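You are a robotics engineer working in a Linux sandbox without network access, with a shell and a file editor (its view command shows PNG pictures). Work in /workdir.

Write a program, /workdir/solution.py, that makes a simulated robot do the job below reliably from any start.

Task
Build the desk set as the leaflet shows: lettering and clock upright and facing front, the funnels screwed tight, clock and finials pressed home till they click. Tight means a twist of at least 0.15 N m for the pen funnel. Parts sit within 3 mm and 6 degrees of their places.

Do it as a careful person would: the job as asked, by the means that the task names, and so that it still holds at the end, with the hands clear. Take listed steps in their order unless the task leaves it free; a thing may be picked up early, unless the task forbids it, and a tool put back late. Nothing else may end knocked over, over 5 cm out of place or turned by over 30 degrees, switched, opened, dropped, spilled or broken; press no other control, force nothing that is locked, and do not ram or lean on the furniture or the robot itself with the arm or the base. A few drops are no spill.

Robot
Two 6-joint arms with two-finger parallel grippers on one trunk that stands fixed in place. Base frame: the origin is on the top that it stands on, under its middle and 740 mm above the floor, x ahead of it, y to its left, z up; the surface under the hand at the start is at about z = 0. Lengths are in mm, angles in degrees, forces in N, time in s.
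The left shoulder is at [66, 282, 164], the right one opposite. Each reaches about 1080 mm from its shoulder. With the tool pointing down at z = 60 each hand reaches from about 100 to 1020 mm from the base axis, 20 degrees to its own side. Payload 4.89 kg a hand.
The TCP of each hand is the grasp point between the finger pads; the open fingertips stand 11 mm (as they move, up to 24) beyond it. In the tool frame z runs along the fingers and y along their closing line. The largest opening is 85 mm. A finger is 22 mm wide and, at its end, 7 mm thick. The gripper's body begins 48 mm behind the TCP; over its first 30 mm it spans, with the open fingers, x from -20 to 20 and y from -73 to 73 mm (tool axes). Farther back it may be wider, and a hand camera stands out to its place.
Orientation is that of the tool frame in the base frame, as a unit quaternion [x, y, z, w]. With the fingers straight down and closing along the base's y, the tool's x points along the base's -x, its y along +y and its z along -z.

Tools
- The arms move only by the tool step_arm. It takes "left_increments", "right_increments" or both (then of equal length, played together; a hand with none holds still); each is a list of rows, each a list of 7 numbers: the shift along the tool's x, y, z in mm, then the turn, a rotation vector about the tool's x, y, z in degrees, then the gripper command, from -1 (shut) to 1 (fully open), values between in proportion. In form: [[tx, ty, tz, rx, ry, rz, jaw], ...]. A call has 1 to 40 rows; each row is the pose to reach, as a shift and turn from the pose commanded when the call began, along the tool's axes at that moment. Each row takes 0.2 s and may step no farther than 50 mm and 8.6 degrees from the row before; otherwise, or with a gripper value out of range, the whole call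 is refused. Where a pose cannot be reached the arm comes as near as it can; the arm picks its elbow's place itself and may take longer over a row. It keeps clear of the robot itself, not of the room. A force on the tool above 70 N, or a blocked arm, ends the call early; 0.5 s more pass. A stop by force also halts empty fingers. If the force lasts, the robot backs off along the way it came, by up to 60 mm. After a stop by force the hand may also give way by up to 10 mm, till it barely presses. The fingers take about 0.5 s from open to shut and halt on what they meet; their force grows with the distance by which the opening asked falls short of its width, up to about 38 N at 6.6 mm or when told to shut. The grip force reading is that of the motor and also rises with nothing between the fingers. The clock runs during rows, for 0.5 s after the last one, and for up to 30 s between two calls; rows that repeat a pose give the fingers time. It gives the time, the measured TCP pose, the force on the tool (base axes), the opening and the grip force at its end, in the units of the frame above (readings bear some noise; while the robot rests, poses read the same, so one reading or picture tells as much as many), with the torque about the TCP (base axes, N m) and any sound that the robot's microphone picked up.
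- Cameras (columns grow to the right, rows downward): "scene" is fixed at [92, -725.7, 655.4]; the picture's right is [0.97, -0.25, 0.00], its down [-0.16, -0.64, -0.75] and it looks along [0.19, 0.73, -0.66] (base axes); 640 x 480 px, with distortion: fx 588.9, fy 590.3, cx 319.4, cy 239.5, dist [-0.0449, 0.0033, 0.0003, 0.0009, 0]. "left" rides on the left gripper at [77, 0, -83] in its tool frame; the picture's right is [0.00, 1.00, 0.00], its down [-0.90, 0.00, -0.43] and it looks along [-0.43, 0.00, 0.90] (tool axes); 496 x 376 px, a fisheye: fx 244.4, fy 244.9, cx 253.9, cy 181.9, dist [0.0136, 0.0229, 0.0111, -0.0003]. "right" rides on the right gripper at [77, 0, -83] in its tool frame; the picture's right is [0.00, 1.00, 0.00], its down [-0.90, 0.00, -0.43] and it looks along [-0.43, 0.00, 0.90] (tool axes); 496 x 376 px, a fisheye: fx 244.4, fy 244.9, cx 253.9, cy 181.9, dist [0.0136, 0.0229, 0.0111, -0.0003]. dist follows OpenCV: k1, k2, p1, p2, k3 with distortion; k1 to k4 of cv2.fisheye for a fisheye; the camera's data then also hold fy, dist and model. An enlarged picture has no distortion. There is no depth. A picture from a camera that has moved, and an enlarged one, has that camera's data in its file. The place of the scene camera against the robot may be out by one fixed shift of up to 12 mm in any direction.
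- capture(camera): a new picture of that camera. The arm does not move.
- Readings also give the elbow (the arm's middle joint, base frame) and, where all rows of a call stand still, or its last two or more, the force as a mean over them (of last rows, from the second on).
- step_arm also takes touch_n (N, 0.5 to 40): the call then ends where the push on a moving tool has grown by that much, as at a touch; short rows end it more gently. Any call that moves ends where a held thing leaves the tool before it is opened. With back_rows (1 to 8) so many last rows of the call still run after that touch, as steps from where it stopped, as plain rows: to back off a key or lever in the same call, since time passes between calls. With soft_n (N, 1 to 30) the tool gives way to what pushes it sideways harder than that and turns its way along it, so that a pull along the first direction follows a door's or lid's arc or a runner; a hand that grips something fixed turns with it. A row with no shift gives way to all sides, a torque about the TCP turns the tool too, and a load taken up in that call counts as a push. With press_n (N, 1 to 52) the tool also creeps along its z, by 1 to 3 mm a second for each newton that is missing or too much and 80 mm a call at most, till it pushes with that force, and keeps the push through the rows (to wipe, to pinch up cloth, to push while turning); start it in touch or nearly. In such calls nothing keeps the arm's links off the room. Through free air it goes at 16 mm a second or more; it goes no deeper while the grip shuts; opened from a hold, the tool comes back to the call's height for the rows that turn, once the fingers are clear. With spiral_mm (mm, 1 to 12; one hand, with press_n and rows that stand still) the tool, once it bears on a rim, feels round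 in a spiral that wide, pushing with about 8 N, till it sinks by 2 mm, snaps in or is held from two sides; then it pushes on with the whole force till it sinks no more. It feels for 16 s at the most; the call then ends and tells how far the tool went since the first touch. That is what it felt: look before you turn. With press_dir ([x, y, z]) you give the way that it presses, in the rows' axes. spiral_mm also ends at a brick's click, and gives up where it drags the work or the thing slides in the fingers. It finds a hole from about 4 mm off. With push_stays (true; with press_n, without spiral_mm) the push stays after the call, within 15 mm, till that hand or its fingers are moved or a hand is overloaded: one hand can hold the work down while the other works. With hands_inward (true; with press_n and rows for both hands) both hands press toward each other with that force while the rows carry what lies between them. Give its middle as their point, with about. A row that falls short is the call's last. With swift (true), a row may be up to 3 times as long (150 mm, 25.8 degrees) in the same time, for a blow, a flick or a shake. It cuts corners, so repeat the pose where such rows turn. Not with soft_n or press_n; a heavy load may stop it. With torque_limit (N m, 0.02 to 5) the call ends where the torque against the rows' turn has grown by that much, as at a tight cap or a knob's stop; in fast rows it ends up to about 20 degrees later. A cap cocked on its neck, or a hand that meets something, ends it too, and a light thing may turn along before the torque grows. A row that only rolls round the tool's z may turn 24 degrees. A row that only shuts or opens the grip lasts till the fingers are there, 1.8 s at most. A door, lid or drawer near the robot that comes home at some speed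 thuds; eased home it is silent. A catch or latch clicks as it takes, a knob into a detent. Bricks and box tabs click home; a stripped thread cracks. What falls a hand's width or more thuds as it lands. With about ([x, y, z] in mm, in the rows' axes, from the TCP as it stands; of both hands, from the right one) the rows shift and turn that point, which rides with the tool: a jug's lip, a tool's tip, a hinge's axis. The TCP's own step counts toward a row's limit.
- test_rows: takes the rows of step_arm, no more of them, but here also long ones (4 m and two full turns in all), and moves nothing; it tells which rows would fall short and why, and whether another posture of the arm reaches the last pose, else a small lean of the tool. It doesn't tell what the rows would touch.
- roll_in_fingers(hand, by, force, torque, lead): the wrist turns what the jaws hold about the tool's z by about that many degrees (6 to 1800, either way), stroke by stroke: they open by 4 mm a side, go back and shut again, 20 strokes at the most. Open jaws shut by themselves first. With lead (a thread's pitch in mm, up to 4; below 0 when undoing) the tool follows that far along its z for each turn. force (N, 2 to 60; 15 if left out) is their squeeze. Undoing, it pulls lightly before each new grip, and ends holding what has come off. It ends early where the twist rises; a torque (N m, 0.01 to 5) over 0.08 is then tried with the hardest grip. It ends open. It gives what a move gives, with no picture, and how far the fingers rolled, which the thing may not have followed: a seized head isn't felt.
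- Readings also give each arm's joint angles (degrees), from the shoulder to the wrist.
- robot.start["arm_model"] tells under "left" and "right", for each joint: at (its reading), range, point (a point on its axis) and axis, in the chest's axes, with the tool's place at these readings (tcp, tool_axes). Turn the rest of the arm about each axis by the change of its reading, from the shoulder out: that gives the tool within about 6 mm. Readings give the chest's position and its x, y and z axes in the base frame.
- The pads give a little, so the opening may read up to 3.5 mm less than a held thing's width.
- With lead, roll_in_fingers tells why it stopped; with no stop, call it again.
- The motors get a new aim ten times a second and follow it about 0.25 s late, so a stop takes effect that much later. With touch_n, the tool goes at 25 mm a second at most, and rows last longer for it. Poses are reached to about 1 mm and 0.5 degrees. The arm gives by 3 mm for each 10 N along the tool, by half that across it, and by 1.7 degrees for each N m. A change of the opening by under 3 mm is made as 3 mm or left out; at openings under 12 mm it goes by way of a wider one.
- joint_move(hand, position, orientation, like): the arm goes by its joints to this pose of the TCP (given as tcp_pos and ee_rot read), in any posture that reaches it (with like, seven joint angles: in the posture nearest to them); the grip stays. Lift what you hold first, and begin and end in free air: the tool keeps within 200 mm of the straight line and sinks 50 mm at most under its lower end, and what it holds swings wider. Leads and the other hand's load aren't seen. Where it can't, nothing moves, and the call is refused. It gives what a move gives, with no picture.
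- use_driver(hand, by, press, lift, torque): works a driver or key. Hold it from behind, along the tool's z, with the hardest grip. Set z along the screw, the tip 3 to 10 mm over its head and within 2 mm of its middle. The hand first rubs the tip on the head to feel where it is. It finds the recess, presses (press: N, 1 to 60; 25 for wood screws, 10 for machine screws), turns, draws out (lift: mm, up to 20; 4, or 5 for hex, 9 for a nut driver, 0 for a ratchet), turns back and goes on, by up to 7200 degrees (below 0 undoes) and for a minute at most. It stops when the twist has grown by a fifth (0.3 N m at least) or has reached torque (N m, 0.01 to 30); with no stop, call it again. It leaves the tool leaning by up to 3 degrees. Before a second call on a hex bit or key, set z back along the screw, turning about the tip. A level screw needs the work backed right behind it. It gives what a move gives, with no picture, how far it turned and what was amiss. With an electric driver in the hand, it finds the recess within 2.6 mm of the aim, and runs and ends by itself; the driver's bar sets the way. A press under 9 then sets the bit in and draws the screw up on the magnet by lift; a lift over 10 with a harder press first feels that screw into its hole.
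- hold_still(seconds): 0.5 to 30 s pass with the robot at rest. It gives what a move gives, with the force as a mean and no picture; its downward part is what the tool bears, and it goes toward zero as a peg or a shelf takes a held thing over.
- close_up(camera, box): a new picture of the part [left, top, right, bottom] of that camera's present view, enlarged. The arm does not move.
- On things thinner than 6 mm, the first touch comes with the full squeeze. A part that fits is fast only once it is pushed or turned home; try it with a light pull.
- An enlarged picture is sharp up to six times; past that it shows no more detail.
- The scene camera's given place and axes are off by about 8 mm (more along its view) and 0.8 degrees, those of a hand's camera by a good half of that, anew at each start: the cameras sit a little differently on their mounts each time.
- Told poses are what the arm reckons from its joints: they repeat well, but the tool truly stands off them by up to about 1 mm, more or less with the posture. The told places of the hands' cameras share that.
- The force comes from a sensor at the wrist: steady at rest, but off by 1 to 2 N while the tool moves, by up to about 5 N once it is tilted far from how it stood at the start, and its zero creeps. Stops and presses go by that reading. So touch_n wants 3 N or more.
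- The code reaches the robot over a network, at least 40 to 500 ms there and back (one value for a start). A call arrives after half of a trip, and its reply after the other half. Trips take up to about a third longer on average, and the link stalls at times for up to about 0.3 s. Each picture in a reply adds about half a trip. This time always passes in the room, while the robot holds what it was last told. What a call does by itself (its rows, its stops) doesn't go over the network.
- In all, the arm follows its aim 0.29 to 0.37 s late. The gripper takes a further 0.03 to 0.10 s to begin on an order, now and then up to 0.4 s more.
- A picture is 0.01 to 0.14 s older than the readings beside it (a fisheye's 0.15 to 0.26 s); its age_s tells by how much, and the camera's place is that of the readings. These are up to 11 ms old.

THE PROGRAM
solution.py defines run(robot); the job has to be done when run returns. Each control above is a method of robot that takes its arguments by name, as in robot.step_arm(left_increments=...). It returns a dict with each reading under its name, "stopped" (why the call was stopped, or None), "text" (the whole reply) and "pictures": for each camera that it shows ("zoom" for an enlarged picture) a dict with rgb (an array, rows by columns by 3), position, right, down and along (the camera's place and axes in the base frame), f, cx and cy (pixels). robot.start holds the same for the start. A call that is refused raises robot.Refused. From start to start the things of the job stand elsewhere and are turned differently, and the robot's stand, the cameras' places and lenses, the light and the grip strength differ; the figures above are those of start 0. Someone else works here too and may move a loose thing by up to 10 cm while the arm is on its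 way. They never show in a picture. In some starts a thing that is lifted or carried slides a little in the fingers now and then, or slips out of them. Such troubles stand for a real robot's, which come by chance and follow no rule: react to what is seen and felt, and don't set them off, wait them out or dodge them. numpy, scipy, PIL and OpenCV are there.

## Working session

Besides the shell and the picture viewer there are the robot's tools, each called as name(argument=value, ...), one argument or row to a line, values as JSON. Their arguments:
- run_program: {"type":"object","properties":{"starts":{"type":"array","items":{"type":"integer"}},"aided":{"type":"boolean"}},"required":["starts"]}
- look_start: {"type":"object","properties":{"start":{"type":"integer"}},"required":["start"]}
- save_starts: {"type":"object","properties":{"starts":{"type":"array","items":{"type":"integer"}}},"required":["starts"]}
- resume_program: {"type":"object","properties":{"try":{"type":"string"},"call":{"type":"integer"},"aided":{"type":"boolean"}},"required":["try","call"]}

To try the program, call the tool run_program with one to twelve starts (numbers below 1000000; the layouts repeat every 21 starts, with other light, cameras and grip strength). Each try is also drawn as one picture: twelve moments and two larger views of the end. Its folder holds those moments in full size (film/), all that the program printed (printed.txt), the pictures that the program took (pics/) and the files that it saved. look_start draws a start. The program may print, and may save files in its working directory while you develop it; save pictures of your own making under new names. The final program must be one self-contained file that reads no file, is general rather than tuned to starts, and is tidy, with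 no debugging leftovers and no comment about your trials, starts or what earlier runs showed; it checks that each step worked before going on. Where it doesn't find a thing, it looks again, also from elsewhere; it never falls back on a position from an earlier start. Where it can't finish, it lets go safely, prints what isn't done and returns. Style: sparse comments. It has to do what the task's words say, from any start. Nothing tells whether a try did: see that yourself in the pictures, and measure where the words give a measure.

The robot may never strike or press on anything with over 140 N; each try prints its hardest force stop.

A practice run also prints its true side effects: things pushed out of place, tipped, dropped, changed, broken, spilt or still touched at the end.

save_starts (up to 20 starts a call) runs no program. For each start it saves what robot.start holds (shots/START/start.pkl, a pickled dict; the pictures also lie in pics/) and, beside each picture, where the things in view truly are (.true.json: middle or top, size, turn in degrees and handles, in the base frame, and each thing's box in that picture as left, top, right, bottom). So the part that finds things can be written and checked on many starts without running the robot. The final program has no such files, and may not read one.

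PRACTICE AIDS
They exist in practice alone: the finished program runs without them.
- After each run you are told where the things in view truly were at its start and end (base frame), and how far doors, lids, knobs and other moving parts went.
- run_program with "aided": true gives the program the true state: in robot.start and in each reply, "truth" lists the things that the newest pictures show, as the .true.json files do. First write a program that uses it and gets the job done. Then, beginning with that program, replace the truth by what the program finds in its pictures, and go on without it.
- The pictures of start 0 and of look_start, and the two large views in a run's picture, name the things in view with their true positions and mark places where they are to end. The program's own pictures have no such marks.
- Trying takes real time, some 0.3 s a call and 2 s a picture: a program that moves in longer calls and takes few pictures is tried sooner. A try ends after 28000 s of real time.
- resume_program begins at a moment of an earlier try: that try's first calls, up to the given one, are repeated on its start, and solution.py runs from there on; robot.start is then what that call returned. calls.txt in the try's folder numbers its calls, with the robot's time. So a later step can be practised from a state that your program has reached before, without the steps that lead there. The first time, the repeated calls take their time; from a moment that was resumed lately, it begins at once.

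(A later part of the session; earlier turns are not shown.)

```bash
cd /workdir && cat dev/p5_space.py dev/p6_plan.py
```

```text
# ---------------------------------------------------------------- keeping clear

PARKS = [np.array([a, -38, 100, 62, 90, 0], float) for a in (-20, 20, 60, 95, -60)]
BODY_GAP, FOREARM_GAP, TRUNK_GAP, ARM_GAP = 25.0, 32.0, 13.0, 28.0
LEVERS = np.array([9, 9, 7, 5, 4.5, 1.8])
TRAVEL_GAP = 15.0
UNSEEN = [block((-300, -900, 0), (430, 900, 160)), block((430, -900, 0), (900, 900, 270))]


def arm_beads(hand, q, width=OPEN):
    gripper = np.vstack([PALM, finger_beads(width)[::6]])
    return np.concatenate([hand.arm.links(q), carried(hand.arm.pose(q), gripper)], -2)


class Space:
    """Judges stacks of poses of one hand against the room, the trunk and both arms."""

    def __init__(self, hand, blocks, others, daring):
        self.arm, self.refused, self.blocks, self.others, self.daring = hand.arm, hand.refused, blocks, others, daring

    def gaps(self, q, T, width, load):
        links, palm, near = self.arm.links(q), carried(T, PALM), finger_beads(width)
        near = carried(T, near if load is None else np.vstack([near, load]))
        room = np.minimum(block_gap(self.blocks, near) - 0.4,
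                          block_gap(self.blocks, np.concatenate([palm, links[:, 15:]], 1)) - 6)
        gripper = np.concatenate([palm, near[:, near[0, :, 3] > 5][:, ::2]], 1)
        moving = np.concatenate([gripper, links[:, 6:]], 1)
        own = [block_gap(TRUNK, moving) - TRUNK_GAP,
               gap_between(np.concatenate([gripper, links[:, WRIST]], 1), links[:, UPPER]) - BODY_GAP,
               gap_between(np.concatenate([gripper, links[:, -3:]], 1), links[:, FORE]) - FOREARM_GAP,
               np.max([gap_between(moving, other) for other in self.others], 0) - ARM_GAP]
        shunned = [np.linalg.norm((q - posture) * LEVERS, axis=1) - 20 for posture in self.refused]
        return room, np.min([np.min(own, 0) + self.daring, *shunned], 0)

    def slack(self, poses, width, load=None):
        """The spare distance at each pose; below zero a pose is not to be used."""
        T = np.reshape(poses, (-1, 4, 4))
        q = self.arm.joints(T)
        least = np.full(len(T), -99.0)
        reached = np.flatnonzero(~np.isnan(q[:, 0]))
        for k in range(0, len(reached), 200):
            some = reached[k:k + 200]
            least[some] = np.minimum(*self.gaps(q[some], T[some], width, load))
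        return least.reshape(np.shape(poses)[:-2])

    def swing(self, qa, qb, step):
        return np.linspace(qa, qb, int(np.linalg.norm((qb - qa) * LEVERS) / step) + 2)

    def route(self, start, goal, width, load=None):
        """A clear way from start to goal as a list of poses, or None. It rises first if it leads far."""
        ends = np.array([start, goal])
        q_ends = self.arm.joints(ends)
        if np.isnan(q_ends).any():
            return None
        room_ends, own_ends = self.gaps(q_ends, ends, width, load)

        def clear(q):
            if np.isnan(q).any():
                return False
            away = np.linalg.norm((q[:, None] - q_ends) * LEVERS, axis=2)
            room, own = self.gaps(q, self.arm.pose(q), width, load)
            wanted = np.minimum(np.minimum(room_ends, 3) - 1 + 0.06 * away, TRAVEL_GAP).min(1)
            return np.all(room >= wanted) and np.all(own >= np.minimum(own_ends - 2 + 0.03 * away, 0).min(1))

        def joined(qa, qb):
            return clear(self.swing(qa, qb, 25))

        def raised(T, height):
            q = self.arm.joints(np.array([T] + line(T, moved(T, Z * max(0, height - T[2, 3])), 20)))
            return list(q[::2]) + [q[-1]] if clear(q) else None

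        span = np.linalg.norm((q_ends[0] - q_ends[1]) * LEVERS)
        stops = None
        heights = (0, 150, 210, 270, 340) if span < 330 else (210, 270, 150, 340, 0) if load is None else (110, 160, 210, 270, 340, 0)
        for height in heights:
            out, back = raised(start, height), raised(goal, height)
            if out and back and joined(out[-1], back[-1]):
                stops = out + back[::-1]
                break
        if stops is None:
            out, back = (next(filter(None, (raised(T, h) for h in (270, 210, 150))), [q]) for T, q in zip(ends, q_ends))
            middle = search(out[-1], back[-1], joined)
            if middle is None:
                return None
            stops = out + middle + back[::-1]
        fine = np.concatenate([self.arm.pose(self.swing(a, b, 8)) for a, b in zip(stops, stops[1:])])
        way = [start]
        for here, ahead in zip(fine, fine[1:]):
            if len(line(way[-1], ahead, 46)) > 1:
                way.append(here)
        return way[1:] + [goal]


def search(qa, qb, joined):
    """Stops between two postures, found by growing a tree from each; None if the trees don't meet."""
    draw = np.random.default_rng(0)
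    trees = [[qa]], [[qb]]

    def nearest(tree, q):
        return min(tree, key=lambda branch: np.linalg.norm((branch[-1] - q) * LEVERS))

    for k in range(500):
        aim = qa + (qb - qa) * draw.random() + draw.normal(0, [25, 22, 25, 30, 18, 50]) + [0, -5, -12, -15, 0, 0]
        aim = np.clip(aim, JOINT_RANGE[:, 0] + 3, JOINT_RANGE[:, 1] - 3)
        branch = nearest(trees[k % 2], aim)
        q = branch[-1] + (aim - branch[-1]) * min(1, draw.uniform(60, 400) / np.linalg.norm((aim - branch[-1]) * LEVERS))
        if not joined(branch[-1], q):
            continue
        trees[k % 2].append(branch + [q])
        other = nearest(trees[1 - k % 2], q)
        if joined(q, other[-1]):
            path = (branch + [q] + other[::-1])[::1 - 2 * (k % 2)]
            stops = [path.pop(0)]
            while path:
                skip = next(i for i in range(len(path) - 1, -1, -1) if i == 0 or joined(stops[-1], path[i]))
                stops, path = stops + [path[skip]], path[skip + 1:]
            return stops
    return None


class Cell:
    """Both hands and what is known to stand round them."""

    def __init__(self, robot):
        self.robot = robot
        self.hands = [Hand(robot, 'left'), Hand(robot, 'right')]
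        self.base, self.things, self.fixed = None, [], UNSEEN
        self.tried, self.mirages, self.daring = [], [], 0

    def other(self, hand):
        return self.hands[hand is self.hands[0]]

    def loose(self, kind):
        return [thing for thing in self.things if thing.kind is kind and not thing.fitted]

    def space(self, hand, without=(), as_it_is=False):
        """Unless it is taken as it is, the idle arm may be in whichever parking pose suits."""
        skip = list(without) + [h.held.thing for h in self.hands if h.held]
        blocks = [TABLE] + self.fixed + [b for t in self.things if t not in skip for b in t.blocks()]
        idle = self.other(hand)
        others = [arm_beads(idle, idle.q, idle.width)] if as_it_is else [arm_beads(idle, q) for q in PARKS[::2] + PARKS[3:4]]
        return Space(hand, blocks, others, self.daring)

    def drive(self, hand, goal, width=None):
        """Takes the hand to the goal while the other one stays; False if no way is found.

        The fingers go to their width before it sets out or, where there is no room for that, when it has arrived.
        """
        space, width = self.space(hand, as_it_is=True), hand.asked if width is None else width
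        sweep = carried(hand.T, np.vstack([finger_beads(w) for w in np.linspace(hand.asked, width, 5)]))
        first = width if block_gap(space.blocks, sweep) > 6 else hand.asked
        way = space.route(hand.T, goal, *((hand.held.width, hand.held.beads()) if hand.held else (first,)))
        if way is None:
            return False
        why = hand.play([hand.T] * (first != hand.asked) + way, first)
        if why:
            raise Trouble(f'the {hand.name} hand was stopped on its way: {why}')
        if first != width:
            hand.jaws(width)
        return True

    def travel(self, hand, goal, width=None, then=()):
        """Takes the hand to the goal, first parking the other arm clear of it and of the poses that follow."""
        idle = self.other(hand)
        postures = hand.arm.joints(np.array([goal, *then]))
        if np.isnan(postures).any():
            raise Trouble('a pose is out of reach')
        mine = arm_beads(hand, postures).reshape(-1, 4)

        def room(q):
            return min(gap_between(mine, arm_beads(idle, q)), 70)

        if idle.T[2, 3] > 400 and room(idle.q) >= min(50, max(map(room, PARKS)) - 3) and self.drive(hand, goal, width):
            return
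        for again in (False, True):
            for q in sorted(PARKS, key=room, reverse=True)[:3]:
                if room(q) > ARM_GAP - 3 and self.drive(idle, idle.arm.pose(q)) and self.drive(hand, goal, width):
                    return
            if not again:
                any(self.drive(hand, hand.arm.pose(q)) for q in PARKS[:2])
        raise Trouble(f'no clear way for the {hand.name} hand')


# ---------------------------------------------------------------- choosing hands and grips

class Place:
    """Where a part belongs on the base, on which earlier parts it rests, and how deep it goes in along its way."""

    def __init__(self, kind, pose, depth, hosts=(), way=-Z, sunk=TOP):
        self.kind, self.pose, self.depth, self.hosts, self.way, self.sunk = kind, pose, depth, hosts, way, sunk
        self.standoff = depth + (STANDOFF if way[2] else 8)
        self.thing = None

    def goal(self, base):
        """The part's pose as its hosts stand now."""
        if len(self.hosts) == 2:
            a, b = (apply(host.thing.T, (5, 0, 52)) for host in self.hosts)
            return upright((a + b) / 2 - self.depth * Z, np.degrees(np.arctan2(*(b - a)[1::-1])))
        if self.hosts:
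            host = self.hosts[0]
            mouth = apply(inv(host.pose), self.pose[:3, 3] - self.depth * self.way)
            if self.kind.round and self.way[2]:
                return moved(base.T @ self.pose, apply(host.thing.T, mouth) - apply(base.T @ host.pose, mouth))
            return host.thing.T @ inv(host.pose) @ self.pose
        return base.T @ self.pose


def places():
    """The leaflet's steps, in their order."""
    case = Place(CASE, shift(*CASE_AT, TOP - 10), 10)
    clock = Place(CLOCK, case.pose @ CLOCK_IN_CASE, 7.5, [case], Y)
    pillars = [Place(PILLAR, upright((*at, TOP - 12), 180 * (at[0] > 0)), 12) for at in PILLARS_AT]
    sign = Place(SIGN, shift(0, PILLARS_AT[0][1], TOP + 4), 36, pillars)
    finials = [Place(FINIAL, pillar.pose @ shift(z=52), 6, [pillar]) for pillar in pillars]
    rosettes = [Place(ROSETTE, shift(*at, TOP), STUD_TOP - TOP) for at in STUDS_AT]
    funnels = [Place(FUNNEL, shift(*at, TOP + 9), STUD_TOP - TOP - 9) for at in STUDS_AT]
    pens = [Place(PEN, funnel.pose @ shift(z=15), 45, [funnel], sunk=TOP + 69) for funnel in funnels]
    return [case, clock, *pillars, sign, *finials, *rosettes, *funnels, *pens]


class Load:
    def __init__(self, thing, pose, width, point):
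        self.thing, self.pose, self.width, self.point, self.unsure = thing, pose, width, point, False

    def grip(self):
        grip = Grip(self.point, self.width, 0, 0)
        grip.tool = inv(self.pose)
        return grip

    def beads(self):
        return carried(self.pose, self.thing.kind.beads)


class Move:
    """One carry: to the part's place (spun about its own axis), or else to a resting pose on the table."""

    def __init__(self, hand, grip, spare, spin=np.eye(4), rest=None):
        self.hand, self.grip, self.spare, self.spin, self.rest = hand, grip, spare, spin, rest


SPARES, STANDOFF, APPROACH, RETREAT = (16, 9), 30, 55, 25


def shifted(poses, offsets):
    """Each pose with each of the offsets added to its position."""
    poses = np.repeat(poses[:, None], len(offsets), 1)
    poses[..., :3, 3] += offsets
    return poses


def effort(space, tools, width, spare, out, back=RETREAT, loose=False):
    """How awkward it is to take or leave a part at each tool pose; infinite where it can't be done.

    The part goes in or out by the shift out. A loose one may also come back the way the hand went.
    """
    cost = np.full(len(tools), np.inf)
    some = np.flatnonzero(space.slack(tools, width + spare) > 0)
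    if len(some):
        backs = space.slack(tools[some, None] @ np.array([shift(z=-d) for d in (10, back / 2, back)]), min(width + spare, OPEN))
        lifts = space.slack(shifted(tools[some], np.outer((0, 0.5, 1), out)), width)
        q = space.arm.joints(tools[some])
        limit = np.minimum(q - JOINT_RANGE[:, 0], JOINT_RANGE[:, 1] - q).min(1)
        strain = np.maximum(0, 14 - backs[:, -1]) + np.maximum(0, 20 - limit) / 2
        cost[some] = np.where(backs.min(1) > 0, strain + np.where(lifts.min(1) > 0, 0, 8 if loose else np.inf), np.inf)
    return cost


def way_out(thing):
    """The lift that frees a part from where it stands."""
    if thing.sunk > thing.T[2, 3]:
        return thing.T[:3, 2] * (thing.sunk - thing.T[2, 3] + STANDOFF)
    return Z * (STANDOFF + 10)


def takes(space, thing, grips):
    """The grips by which a hand can take the thing, as (cost, grip, spare opening)."""
    best = {}
    for width, (k, spare) in itertools.product({g.width for g in grips}, enumerate(SPARES)):
        some = [g for g in grips if g.width == width and g not in best and (thing.T @ g.tool)[2, 2] < -0.3]
        if some:
            costs = effort(space, thing.T @ np.array([g.tool for g in some]), width, spare, way_out(thing), APPROACH, not thing.seat)
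            best.update({g: (cost + g.cost + 6 * k, g, spare) for cost, g in zip(costs, some) if cost < np.inf})
    return list(best.values())


def fittings(space, place, base, grips):
    """For each grip with which a hand can fit the part: the costs and the spins about the part's axis."""
    goal, out = place.goal(base), -base.T[:3, :3] @ place.way * place.standoff
    spins = np.array([turn(Z, a) for a in ANY_ROLL] if place.kind.round and place.way[2] else [np.eye(4)])
    found, alike = {}, {}
    for grip in grips:
        roll = turn(Z, yaw_of(grip.tool @ turn(Z, 90))) if len(spins) > 1 else np.eye(4)
        key = np.round(inv(roll) @ grip.tool, 2).tobytes().replace(np.float64(-0.0).tobytes(), np.float64(0).tobytes())
        if key not in alike:
            alike[key] = effort(space, goal @ spins @ inv(roll) @ grip.tool, grip.width, grip.release - grip.width, out)
        if alike[key].min() < np.inf:
            found[grip] = alike[key] + 2 * (place.kind is FUNNEL) * np.isinf(alike[key]).sum(), spins @ inv(roll)
    return found


def prop_poses():
    """Poses, in the case's frame, at which shut fingers touch its back, and how far from the clock's axis they do."""
    fingers, poses, misses = finger_beads(0), [], []
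    leans = [(0, 0), *itertools.product(range(-90, 91, 30), (12, 25, 40, 55))]
    for (x, z), (side, tilt), roll in itertools.product(((0, 60), (0, 80), (13, 80), (-13, 80)), leans, range(0, 360, 45)):
        T = shift(x, 0, z) @ turn(Z, side) @ turn(X, -tilt) @ DOWN @ turn(Z, roll) @ shift(z=3 - tip(0))
        behind = carried(T, fingers)
        behind = behind[(np.abs(behind[:, 0]) < 29 + behind[:, 3]) & (behind[:, 2] < 89 + behind[:, 3])]
        x, y, z, radius = behind[np.argmin(behind[:, 1] - behind[:, 3])]
        if abs(x) < 22:
            poses.append(moved(T, Y * (11 + radius - y)))
            misses.append(np.hypot(2 * x, z - 60))
    return np.array(poses), np.array(misses)


def props(cell, hand, case, tools):
    """For each of the hand's poses at the clock, the other hand's poses behind the case, as (cost, pose), best first."""
    helper = cell.other(hand)
    poses, misses = prop_poses()
    poses, back = case.T @ poses, case.T[:3, 1]
    slack = cell.space(helper, [case]).slack(shifted(poses, np.outer((0, 3), back)), 0).min(1)
    poses, slack, misses = poses[slack > 0], slack[slack > 0], misses[slack > 0]
    q = helper.arm.joints(poses)
    limit = np.minimum(q - JOINT_RANGE[:, 0], JOINT_RANGE[:, 1] - q).min(1)
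    strain = np.maximum(0, 12 - slack) + np.maximum(0, 20 - limit) / 2 + 5 * (1 + poses[:, :3, 2] @ back) + misses / 5
    found, arms = [], arm_beads(helper, q, 0)
    for tool in tools:
        gaps = gap_between(arms, arm_beads(hand, hand.arm.joints(tool), 45)) - ARM_GAP if len(poses) else slack
        costs = strain + np.maximum(0, 10 - gaps) + 8 * np.maximum(0, 1 - gaps)
        found.append([(costs[k], poses[k]) for k in np.argsort(costs) if gaps[k] > -7])
    return found


def free_spots(cell, thing):
    """Bare places on the table, the roomiest near the thing first."""
    spots = np.array([(x, y, 20.0, 0) for x in range(130, 520, 26) for y in range(-420, 421, 26)])
    blocks = TRUNK + [b for t in cell.things if t is not thing for b in t.blocks()] + [rod(110, 0, 200, *h.arm.foot[:2] * h.arm.mirror[:2]) for h in cell.hands]
    room = block_gap(blocks, spots[:, None], 90.0) - thing.kind.radius / 2
    order = np.argsort(0.12 * np.linalg.norm(spots[:, :2] - thing.middle[:2], axis=1) - room)
    chosen = []
    for spot in spots[order][room[order] > 22, :3] * [1, 1, 0]:
        if all(np.linalg.norm(spot - other) > 45 for other in chosen):
            chosen.append(spot)
    return chosen[:14]


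def can_lay(rest, grip):
    tool = rest @ grip.tool
    return tool[2, 2] < -0.3 and block_gap([TABLE], carried(tool, PALM)) > 6.5 and \
        block_gap([TABLE], carried(tool, finger_beads(grip.width))) > 0.45


def plan(cell, thing, place, prefer=None):
    """The next carry that brings the thing to its place or nearer to that, with its cost; None if there is none."""
    kind = thing.kind
    spaces = {hand: cell.space(hand, [thing]) for hand in cell.hands}
    present = [thing.holder.held.grip()] if thing.holder else []
    fits = {hand: fittings(space, place, cell.base, kind.grips + present) for hand, space in spaces.items()}

    for hand in cell.hands if kind is CLOCK else ():
        grips = list(fits[hand])
        backings = props(cell, hand, place.hosts[0].thing, [place.goal(cell.base) @ grip.tool for grip in grips])
        fits[hand] = {g: (fits[hand][g][0] + found[0][0], fits[hand][g][1]) for g, found in zip(grips, backings) if found}

    def swing(hand, A, B):
        return np.linalg.norm((hand.arm.joints(A) - hand.arm.joints(B)) * LEVERS, axis=-1) / 150

    def dislike(hand, grip):
        return 15 * cell.tried.count((hand, grip)) + 12 * (prefer not in (None, hand))

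    def ways_to_hold(hand, part, grips):
        if part.holder:
            return [(0, grip, RELEASE) for grip in present if grip in grips and hand is part.holder]
        return takes(spaces[hand], part, [grip for grip in grips if grip not in present])

    def direct(part):
        moves = []
        for hand in cell.hands:
            for cost, grip, spare in ways_to_hold(hand, part, list(fits[hand])):
                costs, spins = fits[hand][grip]
                costs = costs + np.nan_to_num(swing(hand, part.T @ grip.tool, place.goal(cell.base) @ spins @ grip.tool))
                cost += dislike(hand, grip) * (part is thing) + np.linalg.norm(part.middle - hand.arm.foot * hand.arm.mirror) / 200
                moves.append((cost + costs.min(), Move(hand, grip, spare, spins[costs.argmin()])))
        return min(moves, key=lambda m: m[0], default=(np.inf, None))

    def turnable(part):
        slanting = [g for g in kind.turning + kind.grips if can_lay(np.eye(4), g)]
        return min([cost for hand in cell.hands for cost, _, _ in takes(spaces[hand], part, slanting)], default=np.inf), None

    best = direct(thing)
    if best[0] < (np.inf if present else 45):
        return best
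    holds = [(hand, *take) for hand in cell.hands for take in ways_to_hold(hand, thing, kind.turning + kind.grips + present)]
    holds.sort(key=lambda hold: hold[1] + dislike(hold[0], hold[2]))
    ready = [rest for rest in kind.rests if rest[2, 2] > 0.999] or kind.rests
    lying = [rest for rest in kind.rests if abs(rest[2, 2]) < 0.1][:1]
    for rests, onward in (ready, direct), (lying, turnable):
        for spot in free_spots(cell, thing) if rests else ():
            poses = np.array([upright(spot, yaw) @ rests[0] for yaw in range(0, 360, 20)])
            ways = []
            for hand, cost, grip, spare in [hold for hold in holds if can_lay(rests[0], hold[2])][:6]:
                costs = effort(spaces[hand], poses @ grip.tool, grip.width, RELEASE, STANDOFF * Z)
                costs += cost + dislike(hand, grip) + np.nan_to_num(swing(hand, thing.T @ grip.tool, poses @ grip.tool))
                ways += [(c, k, Move(hand, grip, spare, rest=poses[k])) for k, c in enumerate(costs) if c < np.inf]
            after = {}
            for cost, k, move in sorted(ways, key=lambda w: w[0]):
                if k not in after and len(after) < (2 if kind.round and kind is not CLOCK and onward is direct else 9):
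                    after[k] = onward(Thing(kind, poses[k]))[0]
                    best = min(best, (cost + after[k], move), key=lambda b: b[0])
            if best[0] < 35:
                break
        if best[1]:
            return best[0] + (50 if onward is direct else 100), best[1]
    return best
```

```bash
cd /workdir && sed -n 1,400p dev/p7_work.py
```

```text
# ---------------------------------------------------------------- looking round

SURVEY = [((440, 260, 340), 0), ((330, 40, 340), 0), ((190, 150, 340), 10)]
WIDER_SURVEY = [((480, 440, 380), 0), ((470, 60, 380), -10), ((300, 300, 360), 15), ((210, 40, 380), 25)]
TILES = [(20, 15, 220, 215), (153, 15, 353, 215), (285, 15, 485, 215)]
FINE = (3, 2, 1.2, 0.8, 0.6)


def extent(thing, margin, T=None):
    return apply(thing.T if T is None else T, cuboid(thing.kind.low - margin, thing.kind.high + margin))


def tour(cell, stops):
    views = []
    for hand, side in zip(cell.hands, (1, -1)):
        taken = []
        for (x, y, z), tilt in stops:
            try:
                cell.travel(hand, shift(x, side * y, z) @ turn(Y, tilt) @ DOWN, None if hand.held else OPEN)
            except Trouble:
                continue
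            taken += [snap(hand, box=box) for box in TILES]
        if hand.white is None and taken:
            hand.white = table_colour(taken)
        views += taken
        for v in taken: keep(v, 'survey')  # dbg
    return views


def vantage(cell, hand, point, tool, aside, rise=60):
    """Takes the hand, turned as near to this tool pose as it can be, to see the point from so far aside of straight on."""
    options = sorted(itertools.product((0, 35, 80, 130), (0, 25, -25, 55, -55, 90, -90, 135, -135, 180), (0, 20, -20)),
                     key=lambda o: o[0] + abs(o[1]) + 6 * abs(o[2]))
    poses = np.array([frame(point) @ turn(Z, yaw) @ frame(R=tool[:3, :3]) @ turn(Y, lean) @ shift(aside - 77, 0, -rise - more)
                      for more, yaw, lean in options])
    width, load = (hand.held.width, hand.held.beads()) if hand.held else (OPEN, None)
    slack = cell.space(hand).slack(poses, width, load)
    for pose in poses[slack > 6][:3]:
        try:
            return cell.travel(hand, pose, None if hand.held else OPEN)
        except Trouble:
            continue
    raise Trouble(f'the {hand.name} hand finds no place to look from')


def calibrate_lenses(cell):
    middle, area = apply(cell.base.T, (0, 0, TOP)), plate(0, 2, TOP, 64, 50)
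    for hand in cell.hands:
        facing = np.degrees(np.arctan2(*(middle - hand.arm.foot * hand.arm.mirror)[1::-1]))
        views, space = [], cell.space(hand)
        shots = [(-130, 0, 0), (-45, 0, 60), (45, 0, -60), (130, 0, 0), (0, 20, 0), (0, -15, 0),
                 (-85, 0, 0), (85, 0, 0), (0, 0, 0), (-40, -20, 0), (40, -20, 0), (180, 0, 0), (180, 20, 0)]
        for k, (yaw, tilt, side) in enumerate(shots):
            R = turn(Z, facing + yaw) @ turn(Y, tilt) @ DOWN
            ray = apply(R, (-0.15, side / 250, 1))
            pose = moved(R, middle + ray * 260 / ray[2] - apply(R, LENS[:3, 3]))
            if len(views) < 6 and space.slack(pose, OPEN) > 0:
                try:
                    cell.travel(hand, pose, OPEN)
                except Trouble:
                    continue
                views.append(snap(hand, apply(cell.base.T, area)))
        cell.base.T = calibrate(hand, cell.base, views)
        hand.calibrated = True
        log('lens', hand.name, len(views), untwist(inv(LENS) @ hand.lens), cell.base.T[:3, 3], yaw_of(cell.base.T))  # dbg


def move_base(cell, T):
    for thing in cell.things:
        if thing.seat is cell.base:
            thing.T = T @ inv(cell.base.T) @ thing.T
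    cell.base.T = T


def survey(cell, steps):
    """Finds the base, the stands and every part that is neither fitted nor held."""
    views = []
    for stops in SURVEY, WIDER_SURVEY:
        views += tour(cell, stops)
        T = find_base(views, cell.base)
        if T is None:
            continue
        cell.base = cell.base or Thing(BASE, T)
        move_base(cell, T)
        if not all(hand.calibrated for hand in cell.hands):
            cell.things = [cell.base]
            calibrate_lenses(cell)
        if stops is SURVEY:
            inspect(cell, steps)
        held = [hand.held.thing for hand in cell.hands if hand.held]
        seated = [t for t in cell.things if t.seat is cell.base and t.sunk > 0 and t not in cell.mirages]
        things = [cell.base, *held, *seated]
        wanted = without([place.kind for place in steps], things)
        for thing in find_stands(views, cell.things):
            if thing.kind.fixture or thing.kind in wanted and doubts(thing, cell.mirages) < 2:
                things.append(thing)
                wanted = without(wanted, [thing])
        leaflet = find_leaflet(views, cell.base) or next((t for t in cell.things if t.kind is LEAFLET), None)
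        things += [leaflet] if leaflet else []
        parts = find_parts(wanted, views, things, cell.mirages)
        cell.things, cell.fixed = things + parts, [] if leaflet else UNSEEN[1:]
        orient_board(cell.things)
        log('found', [(t.kind.name, *t.middle.round().astype(int).tolist()) for t in cell.things if not t.fitted], 'missing', [k.name for k in without(wanted, parts)])  # dbg
        if leaflet and not without(wanted, parts):
            return
    if not cell.base:
        raise Lost('the base is nowhere to be seen')


def without(kinds, things):
    """The kinds, less one for each of the things."""
    return list((Counter(kinds) - Counter(thing.kind for thing in things)).elements())


def leeway(thing, settled):
    if thing.sunk > thing.T[2, 3]:
        lean = 3 if thing.kind is PEN else 0.7
        return 2, 2, 0.4, lean, lean, 2
    return (2, 2, 0.4, 0.2, 0.2, 4) if settled else (3, 3, 2, 6, 6, 10)


def identify(thing, views, things):
    """Turns a part of symmetrical outline so that its marks match the views; returns whether that is certain."""
    kind = thing.kind
    if kind is CLOCK:
        def red(T):
            return max(sampled(v.mask(RED), v, T, [[(0, 13, 17), (-1, 15.5, 17), (1, 15.5, 17)]]).mean() for v in views)

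        thing.T = max((thing.T @ turn(Z, a) for a in range(0, 360, 3)), key=red)
        return red(thing.T) > 120
    if len(kind.twins) < 2:
        return True
    poses = [fit(Thing(kind, thing.T, thing.sunk), [v], (1, 1, 0.1, 0.1, 0.1, 1), things, FINE)[0] for v in views]
    scores = [sum(mark_seen(kind, T @ twin, v) for T, v in zip(poses, views)) for twin in kind.twins]
    scores[0] += 1.2 * thing.oriented
    log('  marks', np.round(scores, 2))  # dbg
    thing.T = thing.T @ kind.twins[int(np.argmax(scores))]
    second, best = sorted(scores)[-2:]
    return best - second > 1.0


def examine(cell, hand, thing, tool):
    """Looks closely at a loose part and corrects its pose; returns the views."""
    kind, others = thing.kind, [t for t in cell.things if t is not thing]
    top = np.r_[thing.middle[:2], extent(thing, 0)[:, 2].max()]
    yaw = yaw_of(thing.T) + 90 if kind is SIGN else np.degrees(np.arctan2(-tool[0, 1], tool[1, 1]))
    views = []

    def look(turned, aside):
        vantage(cell, hand, top, turn(Z, yaw + turned) @ DOWN, aside)
        views.append(snap(hand, extent(thing, 12)))
        keep(views[-1], f'{kind.name}', [thing])  # dbg

    def worth(guess):
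        guess.T, share = fit(guess, views, np.array(leeway(guess, False)) * (2, 2, 1, 1, 1, 1), others, (7, 5) + FINE)
        return share * (1 if kind is SIGN else min(1, 0.3 + agreement(guess, views))), guess

    look(0, 0)
    look(0, 77)
    guesses = [worth(Thing(kind, thing.T, thing.sunk))]
    if thing.sunk < 0 and (guesses[0][0] < 0.7 or kind is not CASE and abs(thing.T[2, 2]) < 0.95):
        found = sorted(candidates(kind, views, others), key=lambda c: -c[0])[:3]
        guesses += [worth(guess) for _, guess in found if np.linalg.norm(guess.middle - thing.middle) < 25]
    score, guess = max(guesses, key=lambda g: g[0])
    log('  examined', kind.name, hand.name, [round(g[0], 2) for g in guesses], guess.middle - thing.middle)  # dbg
    if score < 0.4:
        cell.mirages.append(thing)
        raise Lost(f'the {kind.name} is not where it was')
    thing.T, thing.oriented = guess.T, thing.oriented and guess is guesses[0][1]
    for turned in (180, 90, 270, None):
        thing.oriented = identify(thing, views, others)
        if thing.oriented or turned is None or kind in (PILLAR, CASE) and abs(thing.T[2, 2]) < 0.5:
            break
        look(turned, 100)
    thing.settled = thing.sunk < 0 and settle(thing, others)
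    thing.T, share = fit(thing, views, leeway(thing, thing.settled), others, FINE)
    log('  at', thing.middle, 'axis', thing.T[:3, 2], 'yaw %.1f' % yaw_of(thing.T), 'share %.2f' % share, thing.settled)  # dbg
    return views


# ---------------------------------------------------------------- taking and putting

CLICK, PITCH, TIGHT = 'snap', 1.0, 0.25
HOME, ASKEW, GONE, UNCLEAR = range(4)


def feel(hand, goal, touch=6.0, pace=2.0, fast=0.0):
    """Goes straight to the goal, the first mm of it faster, and stops at a touch; returns how much of the way is left."""
    way = goal[:3, 3] - hand.T[:3, 3]
    fast = np.clip(fast, 0, np.linalg.norm(way) - pace)
    middle = moved(goal, unit(way) * fast - way)
    why = hand.play((line(hand.T, middle, 5.0, 2) if fast > 0 else []) + line(middle, goal, pace, 2), touch_n=touch)
    left = (goal[:3, 3] - hand.T[:3, 3]) @ unit(way)
    log('  feel', why, 'left %.2f' % left, 'off', untwist(inv(goal) @ hand.T), 'F', hand.read('force'), hand.sounds)  # dbg
    return left


def let_go(hand, width, back=RETREAT):
    if hand.held:
        thing = hand.held.thing
        thing.T, thing.holder, hand.held = hand.T @ hand.held.pose, None, None
    hand.jaws(min(width, OPEN))
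    hand.move(hand.T @ shift(z=-back), step=15)


def between_fingers(kind, grip):
    """How far the part reaches into the gripper, from the fingertips."""
    points = apply(inv(grip.tool), kind.points)
    return tip(grip.width) - min(points[np.abs(points[:, 0]) < 30, 2], default=0)


def take(cell, move, thing, views):
    hand, grip, kind = move.hand, move.grip, thing.kind
    inside = between_fingers(kind, grip)
    back = max(inside + 15, 40)
    cell.tried.append((hand, grip))
    cell.travel(hand, thing.T @ grip.tool @ shift(z=-back), grip.width + move.spare, [thing.T @ grip.tool])
    views = views + [snap(hand, extent(thing, 6))]
    keep(views[-1], f'{kind.name} pre', [thing])  # dbg
    if fit(thing, views[-1:], leeway(thing, thing.settled), cell.things, FINE)[1] < (0.2 if kind is SIGN else 0.35):
        raise Lost(f'the {kind.name} has moved')
    before = thing.T  # dbg
    thing.T, share = fit(thing, views, leeway(thing, thing.settled), cell.things, FINE)
    log('  pre-grasp', untwist(inv(before) @ thing.T), 'share %.2f' % share)  # dbg
    goal = thing.T @ grip.tool
    out = way_out(thing)
    if not thing.seat and cell.space(hand, [thing]).slack(shifted(goal[None], np.outer((0.5, 1), out)), grip.width).min() < 2:
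        out = 3 * Z - np.linalg.norm(out) * goal[:3, 2]
    if not hand.reaches(goal, moved(goal, out)):
        raise Trouble(f'the {hand.name} arm can\'t take the {kind.name} that way')
    hand.move(goal @ shift(z=-inside - 4), step=15)
    if feel(hand, goal, fast=inside - 2) > 1.5:
        hand.move(goal @ shift(z=-back), step=15)
        raise Trouble(f'a finger met something at the {kind.name}')
    width = hand.jaws(0)
    log('  width', width, hand.read('grasp_force'), 'F', hand.read('force'))  # dbg
    pose = squared(inv(hand.T) @ thing.T, grip)
    closed = max(grip.width - 4.5, EMPTY) < width < grip.width + 2.5
    if not closed or hand.move(moved(hand.T, out), step=5, touch_n=9) or hand.width < EMPTY:
        log('  not taken', hand.reply['stopped'], hand.width)  # dbg
        let_go(hand, grip.width + move.spare, back)
        raise Trouble(f'the {kind.name} did not come with the fingers')
    hand.held, thing.holder = Load(thing, pose, grip.width, grip.point), hand
    thing.sunk, thing.seat = -50.0, None


def squared(pose, grip):
    """The part's pose in the hand once the pads have centred it and turned it parallel to them."""
    error = untwist(pose @ grip.tool)
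    return twist(error * [1, 0, 1, 0, 1, 0]) @ inv(grip.tool)


def check_load(hand, view):
    """Corrects the pose of the held part. Only if that fits clearly better is it taken to have slid or swung."""
    load, kind = hand.held, hand.held.thing.kind
    thing, axes, before = load.thing, view.tool[:3, :3], view.tool @ load.pose
    pads = frame(apply(before, load.point))

    def found(swing, spread, reaches, handicap):
        thing.T = pads @ turn(axes[:, 1], swing) @ inv(pads) @ before
        if kind is SIGN:
            spread = np.multiply(spread, (2, 1, 0.01, 1, 1, 5))
        thing.T, share = fit(thing, [view], spread, (), reaches, axes)
        if kind is CLOCK and identify(thing, [view], ()):
            thing.T, share = fit(thing, [view], (0.2, 0.2, 0.2, 0.2, 0.2, 8), (), FINE, thing.T[:3, :3])
        return share - handicap, np.linalg.norm(apply(thing.T, kind.points) - apply(before, kind.points), axis=1).max(), thing.T

    fits = [found(0, (0.4, 0.2, 0.3, 0.1, 0.1, 0.1), FINE, 0), found(0, (0.4, 0.2, 3, 0.5, 3, 0.5), FINE, 0.08)]
    if max(share for share, _, _ in fits) < 0.6 or fits[0][1] > 1.5 or fits[1][1] > 3:
        swings = (0, 15, -15) if kind is SIGN else (0, 20, -20, 45, -45, 90, -90, 135, -135)
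        fits += [found(a, (1.2, 0.6, 9, 1.5, 9, 1.5), WIDE + FINE, 0.1 + abs(a) / 1500) for a in swings]
    share, slid, T = max(fits, key=lambda f: f[0])
    log('  load', np.r_[axes.T @ (apply(T, load.point) - pads[:3, 3]), rotvec(inv(view.tool) @ T @ inv(load.pose))], 'shares', np.array([f[0] for f in fits[:3]]), hand.width)  # dbg
    load.unsure = share < 0.25
    thing.T = before if load.unsure else T
    load.pose = inv(view.tool) @ thing.T
    if load.unsure or slid > 5:
        raise Trouble(f'the {kind.name} slid in the fingers')


def lay_down(cell, move, thing):
    hand = move.hand
    goal = move.rest @ inv(hand.held.pose)
    cell.travel(hand, moved(goal, STANDOFF * Z), None, [goal])
    view = snap(hand, np.vstack([extent(thing, 8, hand.T @ hand.held.pose), extent(thing, 0, move.rest)]))
    check_load(hand, view)
    keep(view, f'{thing.kind.name} lay', [thing])  # dbg
    goal = move.rest @ inv(hand.held.pose)
    hand.move(moved(goal, 8 * Z), step=10)
    left = feel(hand, moved(goal, -0.6 * Z), 4.0)
    let_go(hand, move.grip.release)
    thing.T = moved(thing.T, Z * (move.rest[2, 3] - thing.T[2, 3]))


def refit_base(cell, views):
    """Corrects the base's pose by the last of the views; the earlier ones move with it."""
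    scope = 1 if len(views) == 1 else 0.4
    T, share = fit(cell.base, views[-1:], (2 * scope, 2 * scope, 0.4, 0.05, 0.05, 0.7 * scope), cell.things, (5,) + FINE)
    log('  base', untwist(inv(cell.base.T) @ T), 'share %.2f' % share)  # dbg
    T = upright(T[:3, 3], yaw_of(T))
    for view in views[:-1]:
        view.tool = T @ inv(cell.base.T) @ view.tool
    move_base(cell, T)
    return share


def refit_seat(cell, place, views):
    """Corrects the pose of the base and of the parts that the next one goes into."""
    shares = [refit_base(cell, views)]
    for host in place.hosts:
        host.thing.T = cell.base.T @ host.pose
        host.thing.T, share = fit(host.thing, views, (0.3, 0.3, 0.2, 1, 1, 1), cell.things, FINE)
        log('  host', untwist(inv(cell.base.T @ host.pose) @ host.thing.T), 'share %.2f' % share)  # dbg
        shares.append(share)
    if max(shares[1:] or shares) < 0.35:
        raise Lost(f'the seat of the {place.kind.name} is not where it was')


def bring(cell, move, thing, place):
    """Carries the part to just before its place and measures both; returns the tool pose that seats it, and the way in."""
    hand, way = move.hand, cell.base.T[:3, :3] @ place.way

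    def seated():
        return place.goal(cell.base) @ move.spin @ inv(hand.held.pose)

    mouth = place.goal(cell.base)[:3, 3] - place.depth * way
    area = mouth + cuboid(*np.outer((-1, 1), (thing.kind.radius * 0.6 + 14,) * 2 + (12,)))
    area = np.vstack([area] + [extent(host.thing, 3) for host in place.hosts])
    bottom = apply(hand.held.pose, thing.kind.points)[:, 2].max()
    vantage(cell, hand, mouth, seated(), 5, bottom + 35)
    views = [snap(hand, area)]
    keep(views[-1], f'{thing.kind.name} seat', cell.things)  # dbg
    refit_seat(cell, place, views)
    cell.travel(hand, moved(seated(), -way * place.standoff), None, [seated()])
    views.append(snap(hand, np.vstack([area, extent(thing, 5, hand.T @ hand.held.pose)])))
    check_load(hand, views[-1])
    refit_seat(cell, place, views)
    keep(views[-1], f'{thing.kind.name} near', cell.things)  # dbg
    if not hand.reaches(moved(seated(), 2 * way)):
        raise Trouble(f'the {hand.name} arm can\'t fit the {thing.kind.name} that way')
    return seated(), way, views


def short_of(hand, goal, way):
    return (goal[:3, 3] - hand.T[:3, 3]) @ way


def approach(hand, place, goal, way):
    """Brings the part to 2 mm before its mouth; returns the push that the sensor reads there in free air."""
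    for gap in (6, 2):
        why = hand.move(moved(goal, -way * (place.depth + gap)), step=8)
        log('  above', untwist(inv(moved(goal, -way * (place.depth + gap))) @ hand.T))  # dbg
        if why:
            raise Trouble(f'the hand was stopped before the seat: {why}')
    return -hand.read('force') @ way


def push(hand, way, newtons, rows=8, **options):
    return hand.play([hand.T] * rows, press_n=float(max(newtons, 1)), press_dir=(way @ hand.T[:3, :3]).tolist(), **options)


def slide_in(hand, place, goal, way, catch=0.0):
    """Lets the part slide under a light push that gives way sideways, till it is so near its seat or stuck."""
    tare, before, searched = approach(hand, place, goal, way), np.inf, False
    while (left := short_of(hand, goal, way)) > catch + 1.5:
        if left < before - 1:
            why = push(hand, way, tare + 9, int(7 + left / 3), soft_n=1)
        elif left > max(place.depth - 2.5, catch + 2) and not searched:
            why, searched = push(hand, way, tare + 9, spiral_mm=3), True
        else:
            break
        before = left
        log('  slid', why, searched, 'short %.2f' % short_of(hand, goal, way), untwist(inv(goal) @ hand.T), 'F', hand.read('force'), hand.sounds)  # dbg
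    if left > catch + 3:
        raise Trouble(f'the {place.kind.name} does not go in')
    return tare


def together(cell, shifts):
    """Shifts both hands at once, slowly; returns whether both got there."""
    n, rows = int(max(map(np.linalg.norm, shifts.values())) / 0.6) + 1, {}
    for hand, v in shifts.items():
        rows.update(hand.rows([moved(hand.T, v * min(k / n, 1)) for k in range(1, n + 3)], hand.asked))
    reply = cell.robot.step_arm(**rows)
    return not any([hand.note(reply) for hand in shifts])


def press_clock(cell, hand, place, goal, way):
    """The other hand backs the case while this one presses the clock till it clicks."""
    helper, known = cell.other(hand), len(hand.refused)

    def backs(pose):
        try:
            return cell.drive(helper, moved(pose, 3 * way + 30 * Z), 0) and not helper.move(moved(pose, 3 * way), step=6, touch_n=5) \
                and helper.reaches(moved(pose, -3 * way)) and hand.reaches(moved(goal, 5 * way))
        except Trouble:
            return False
```

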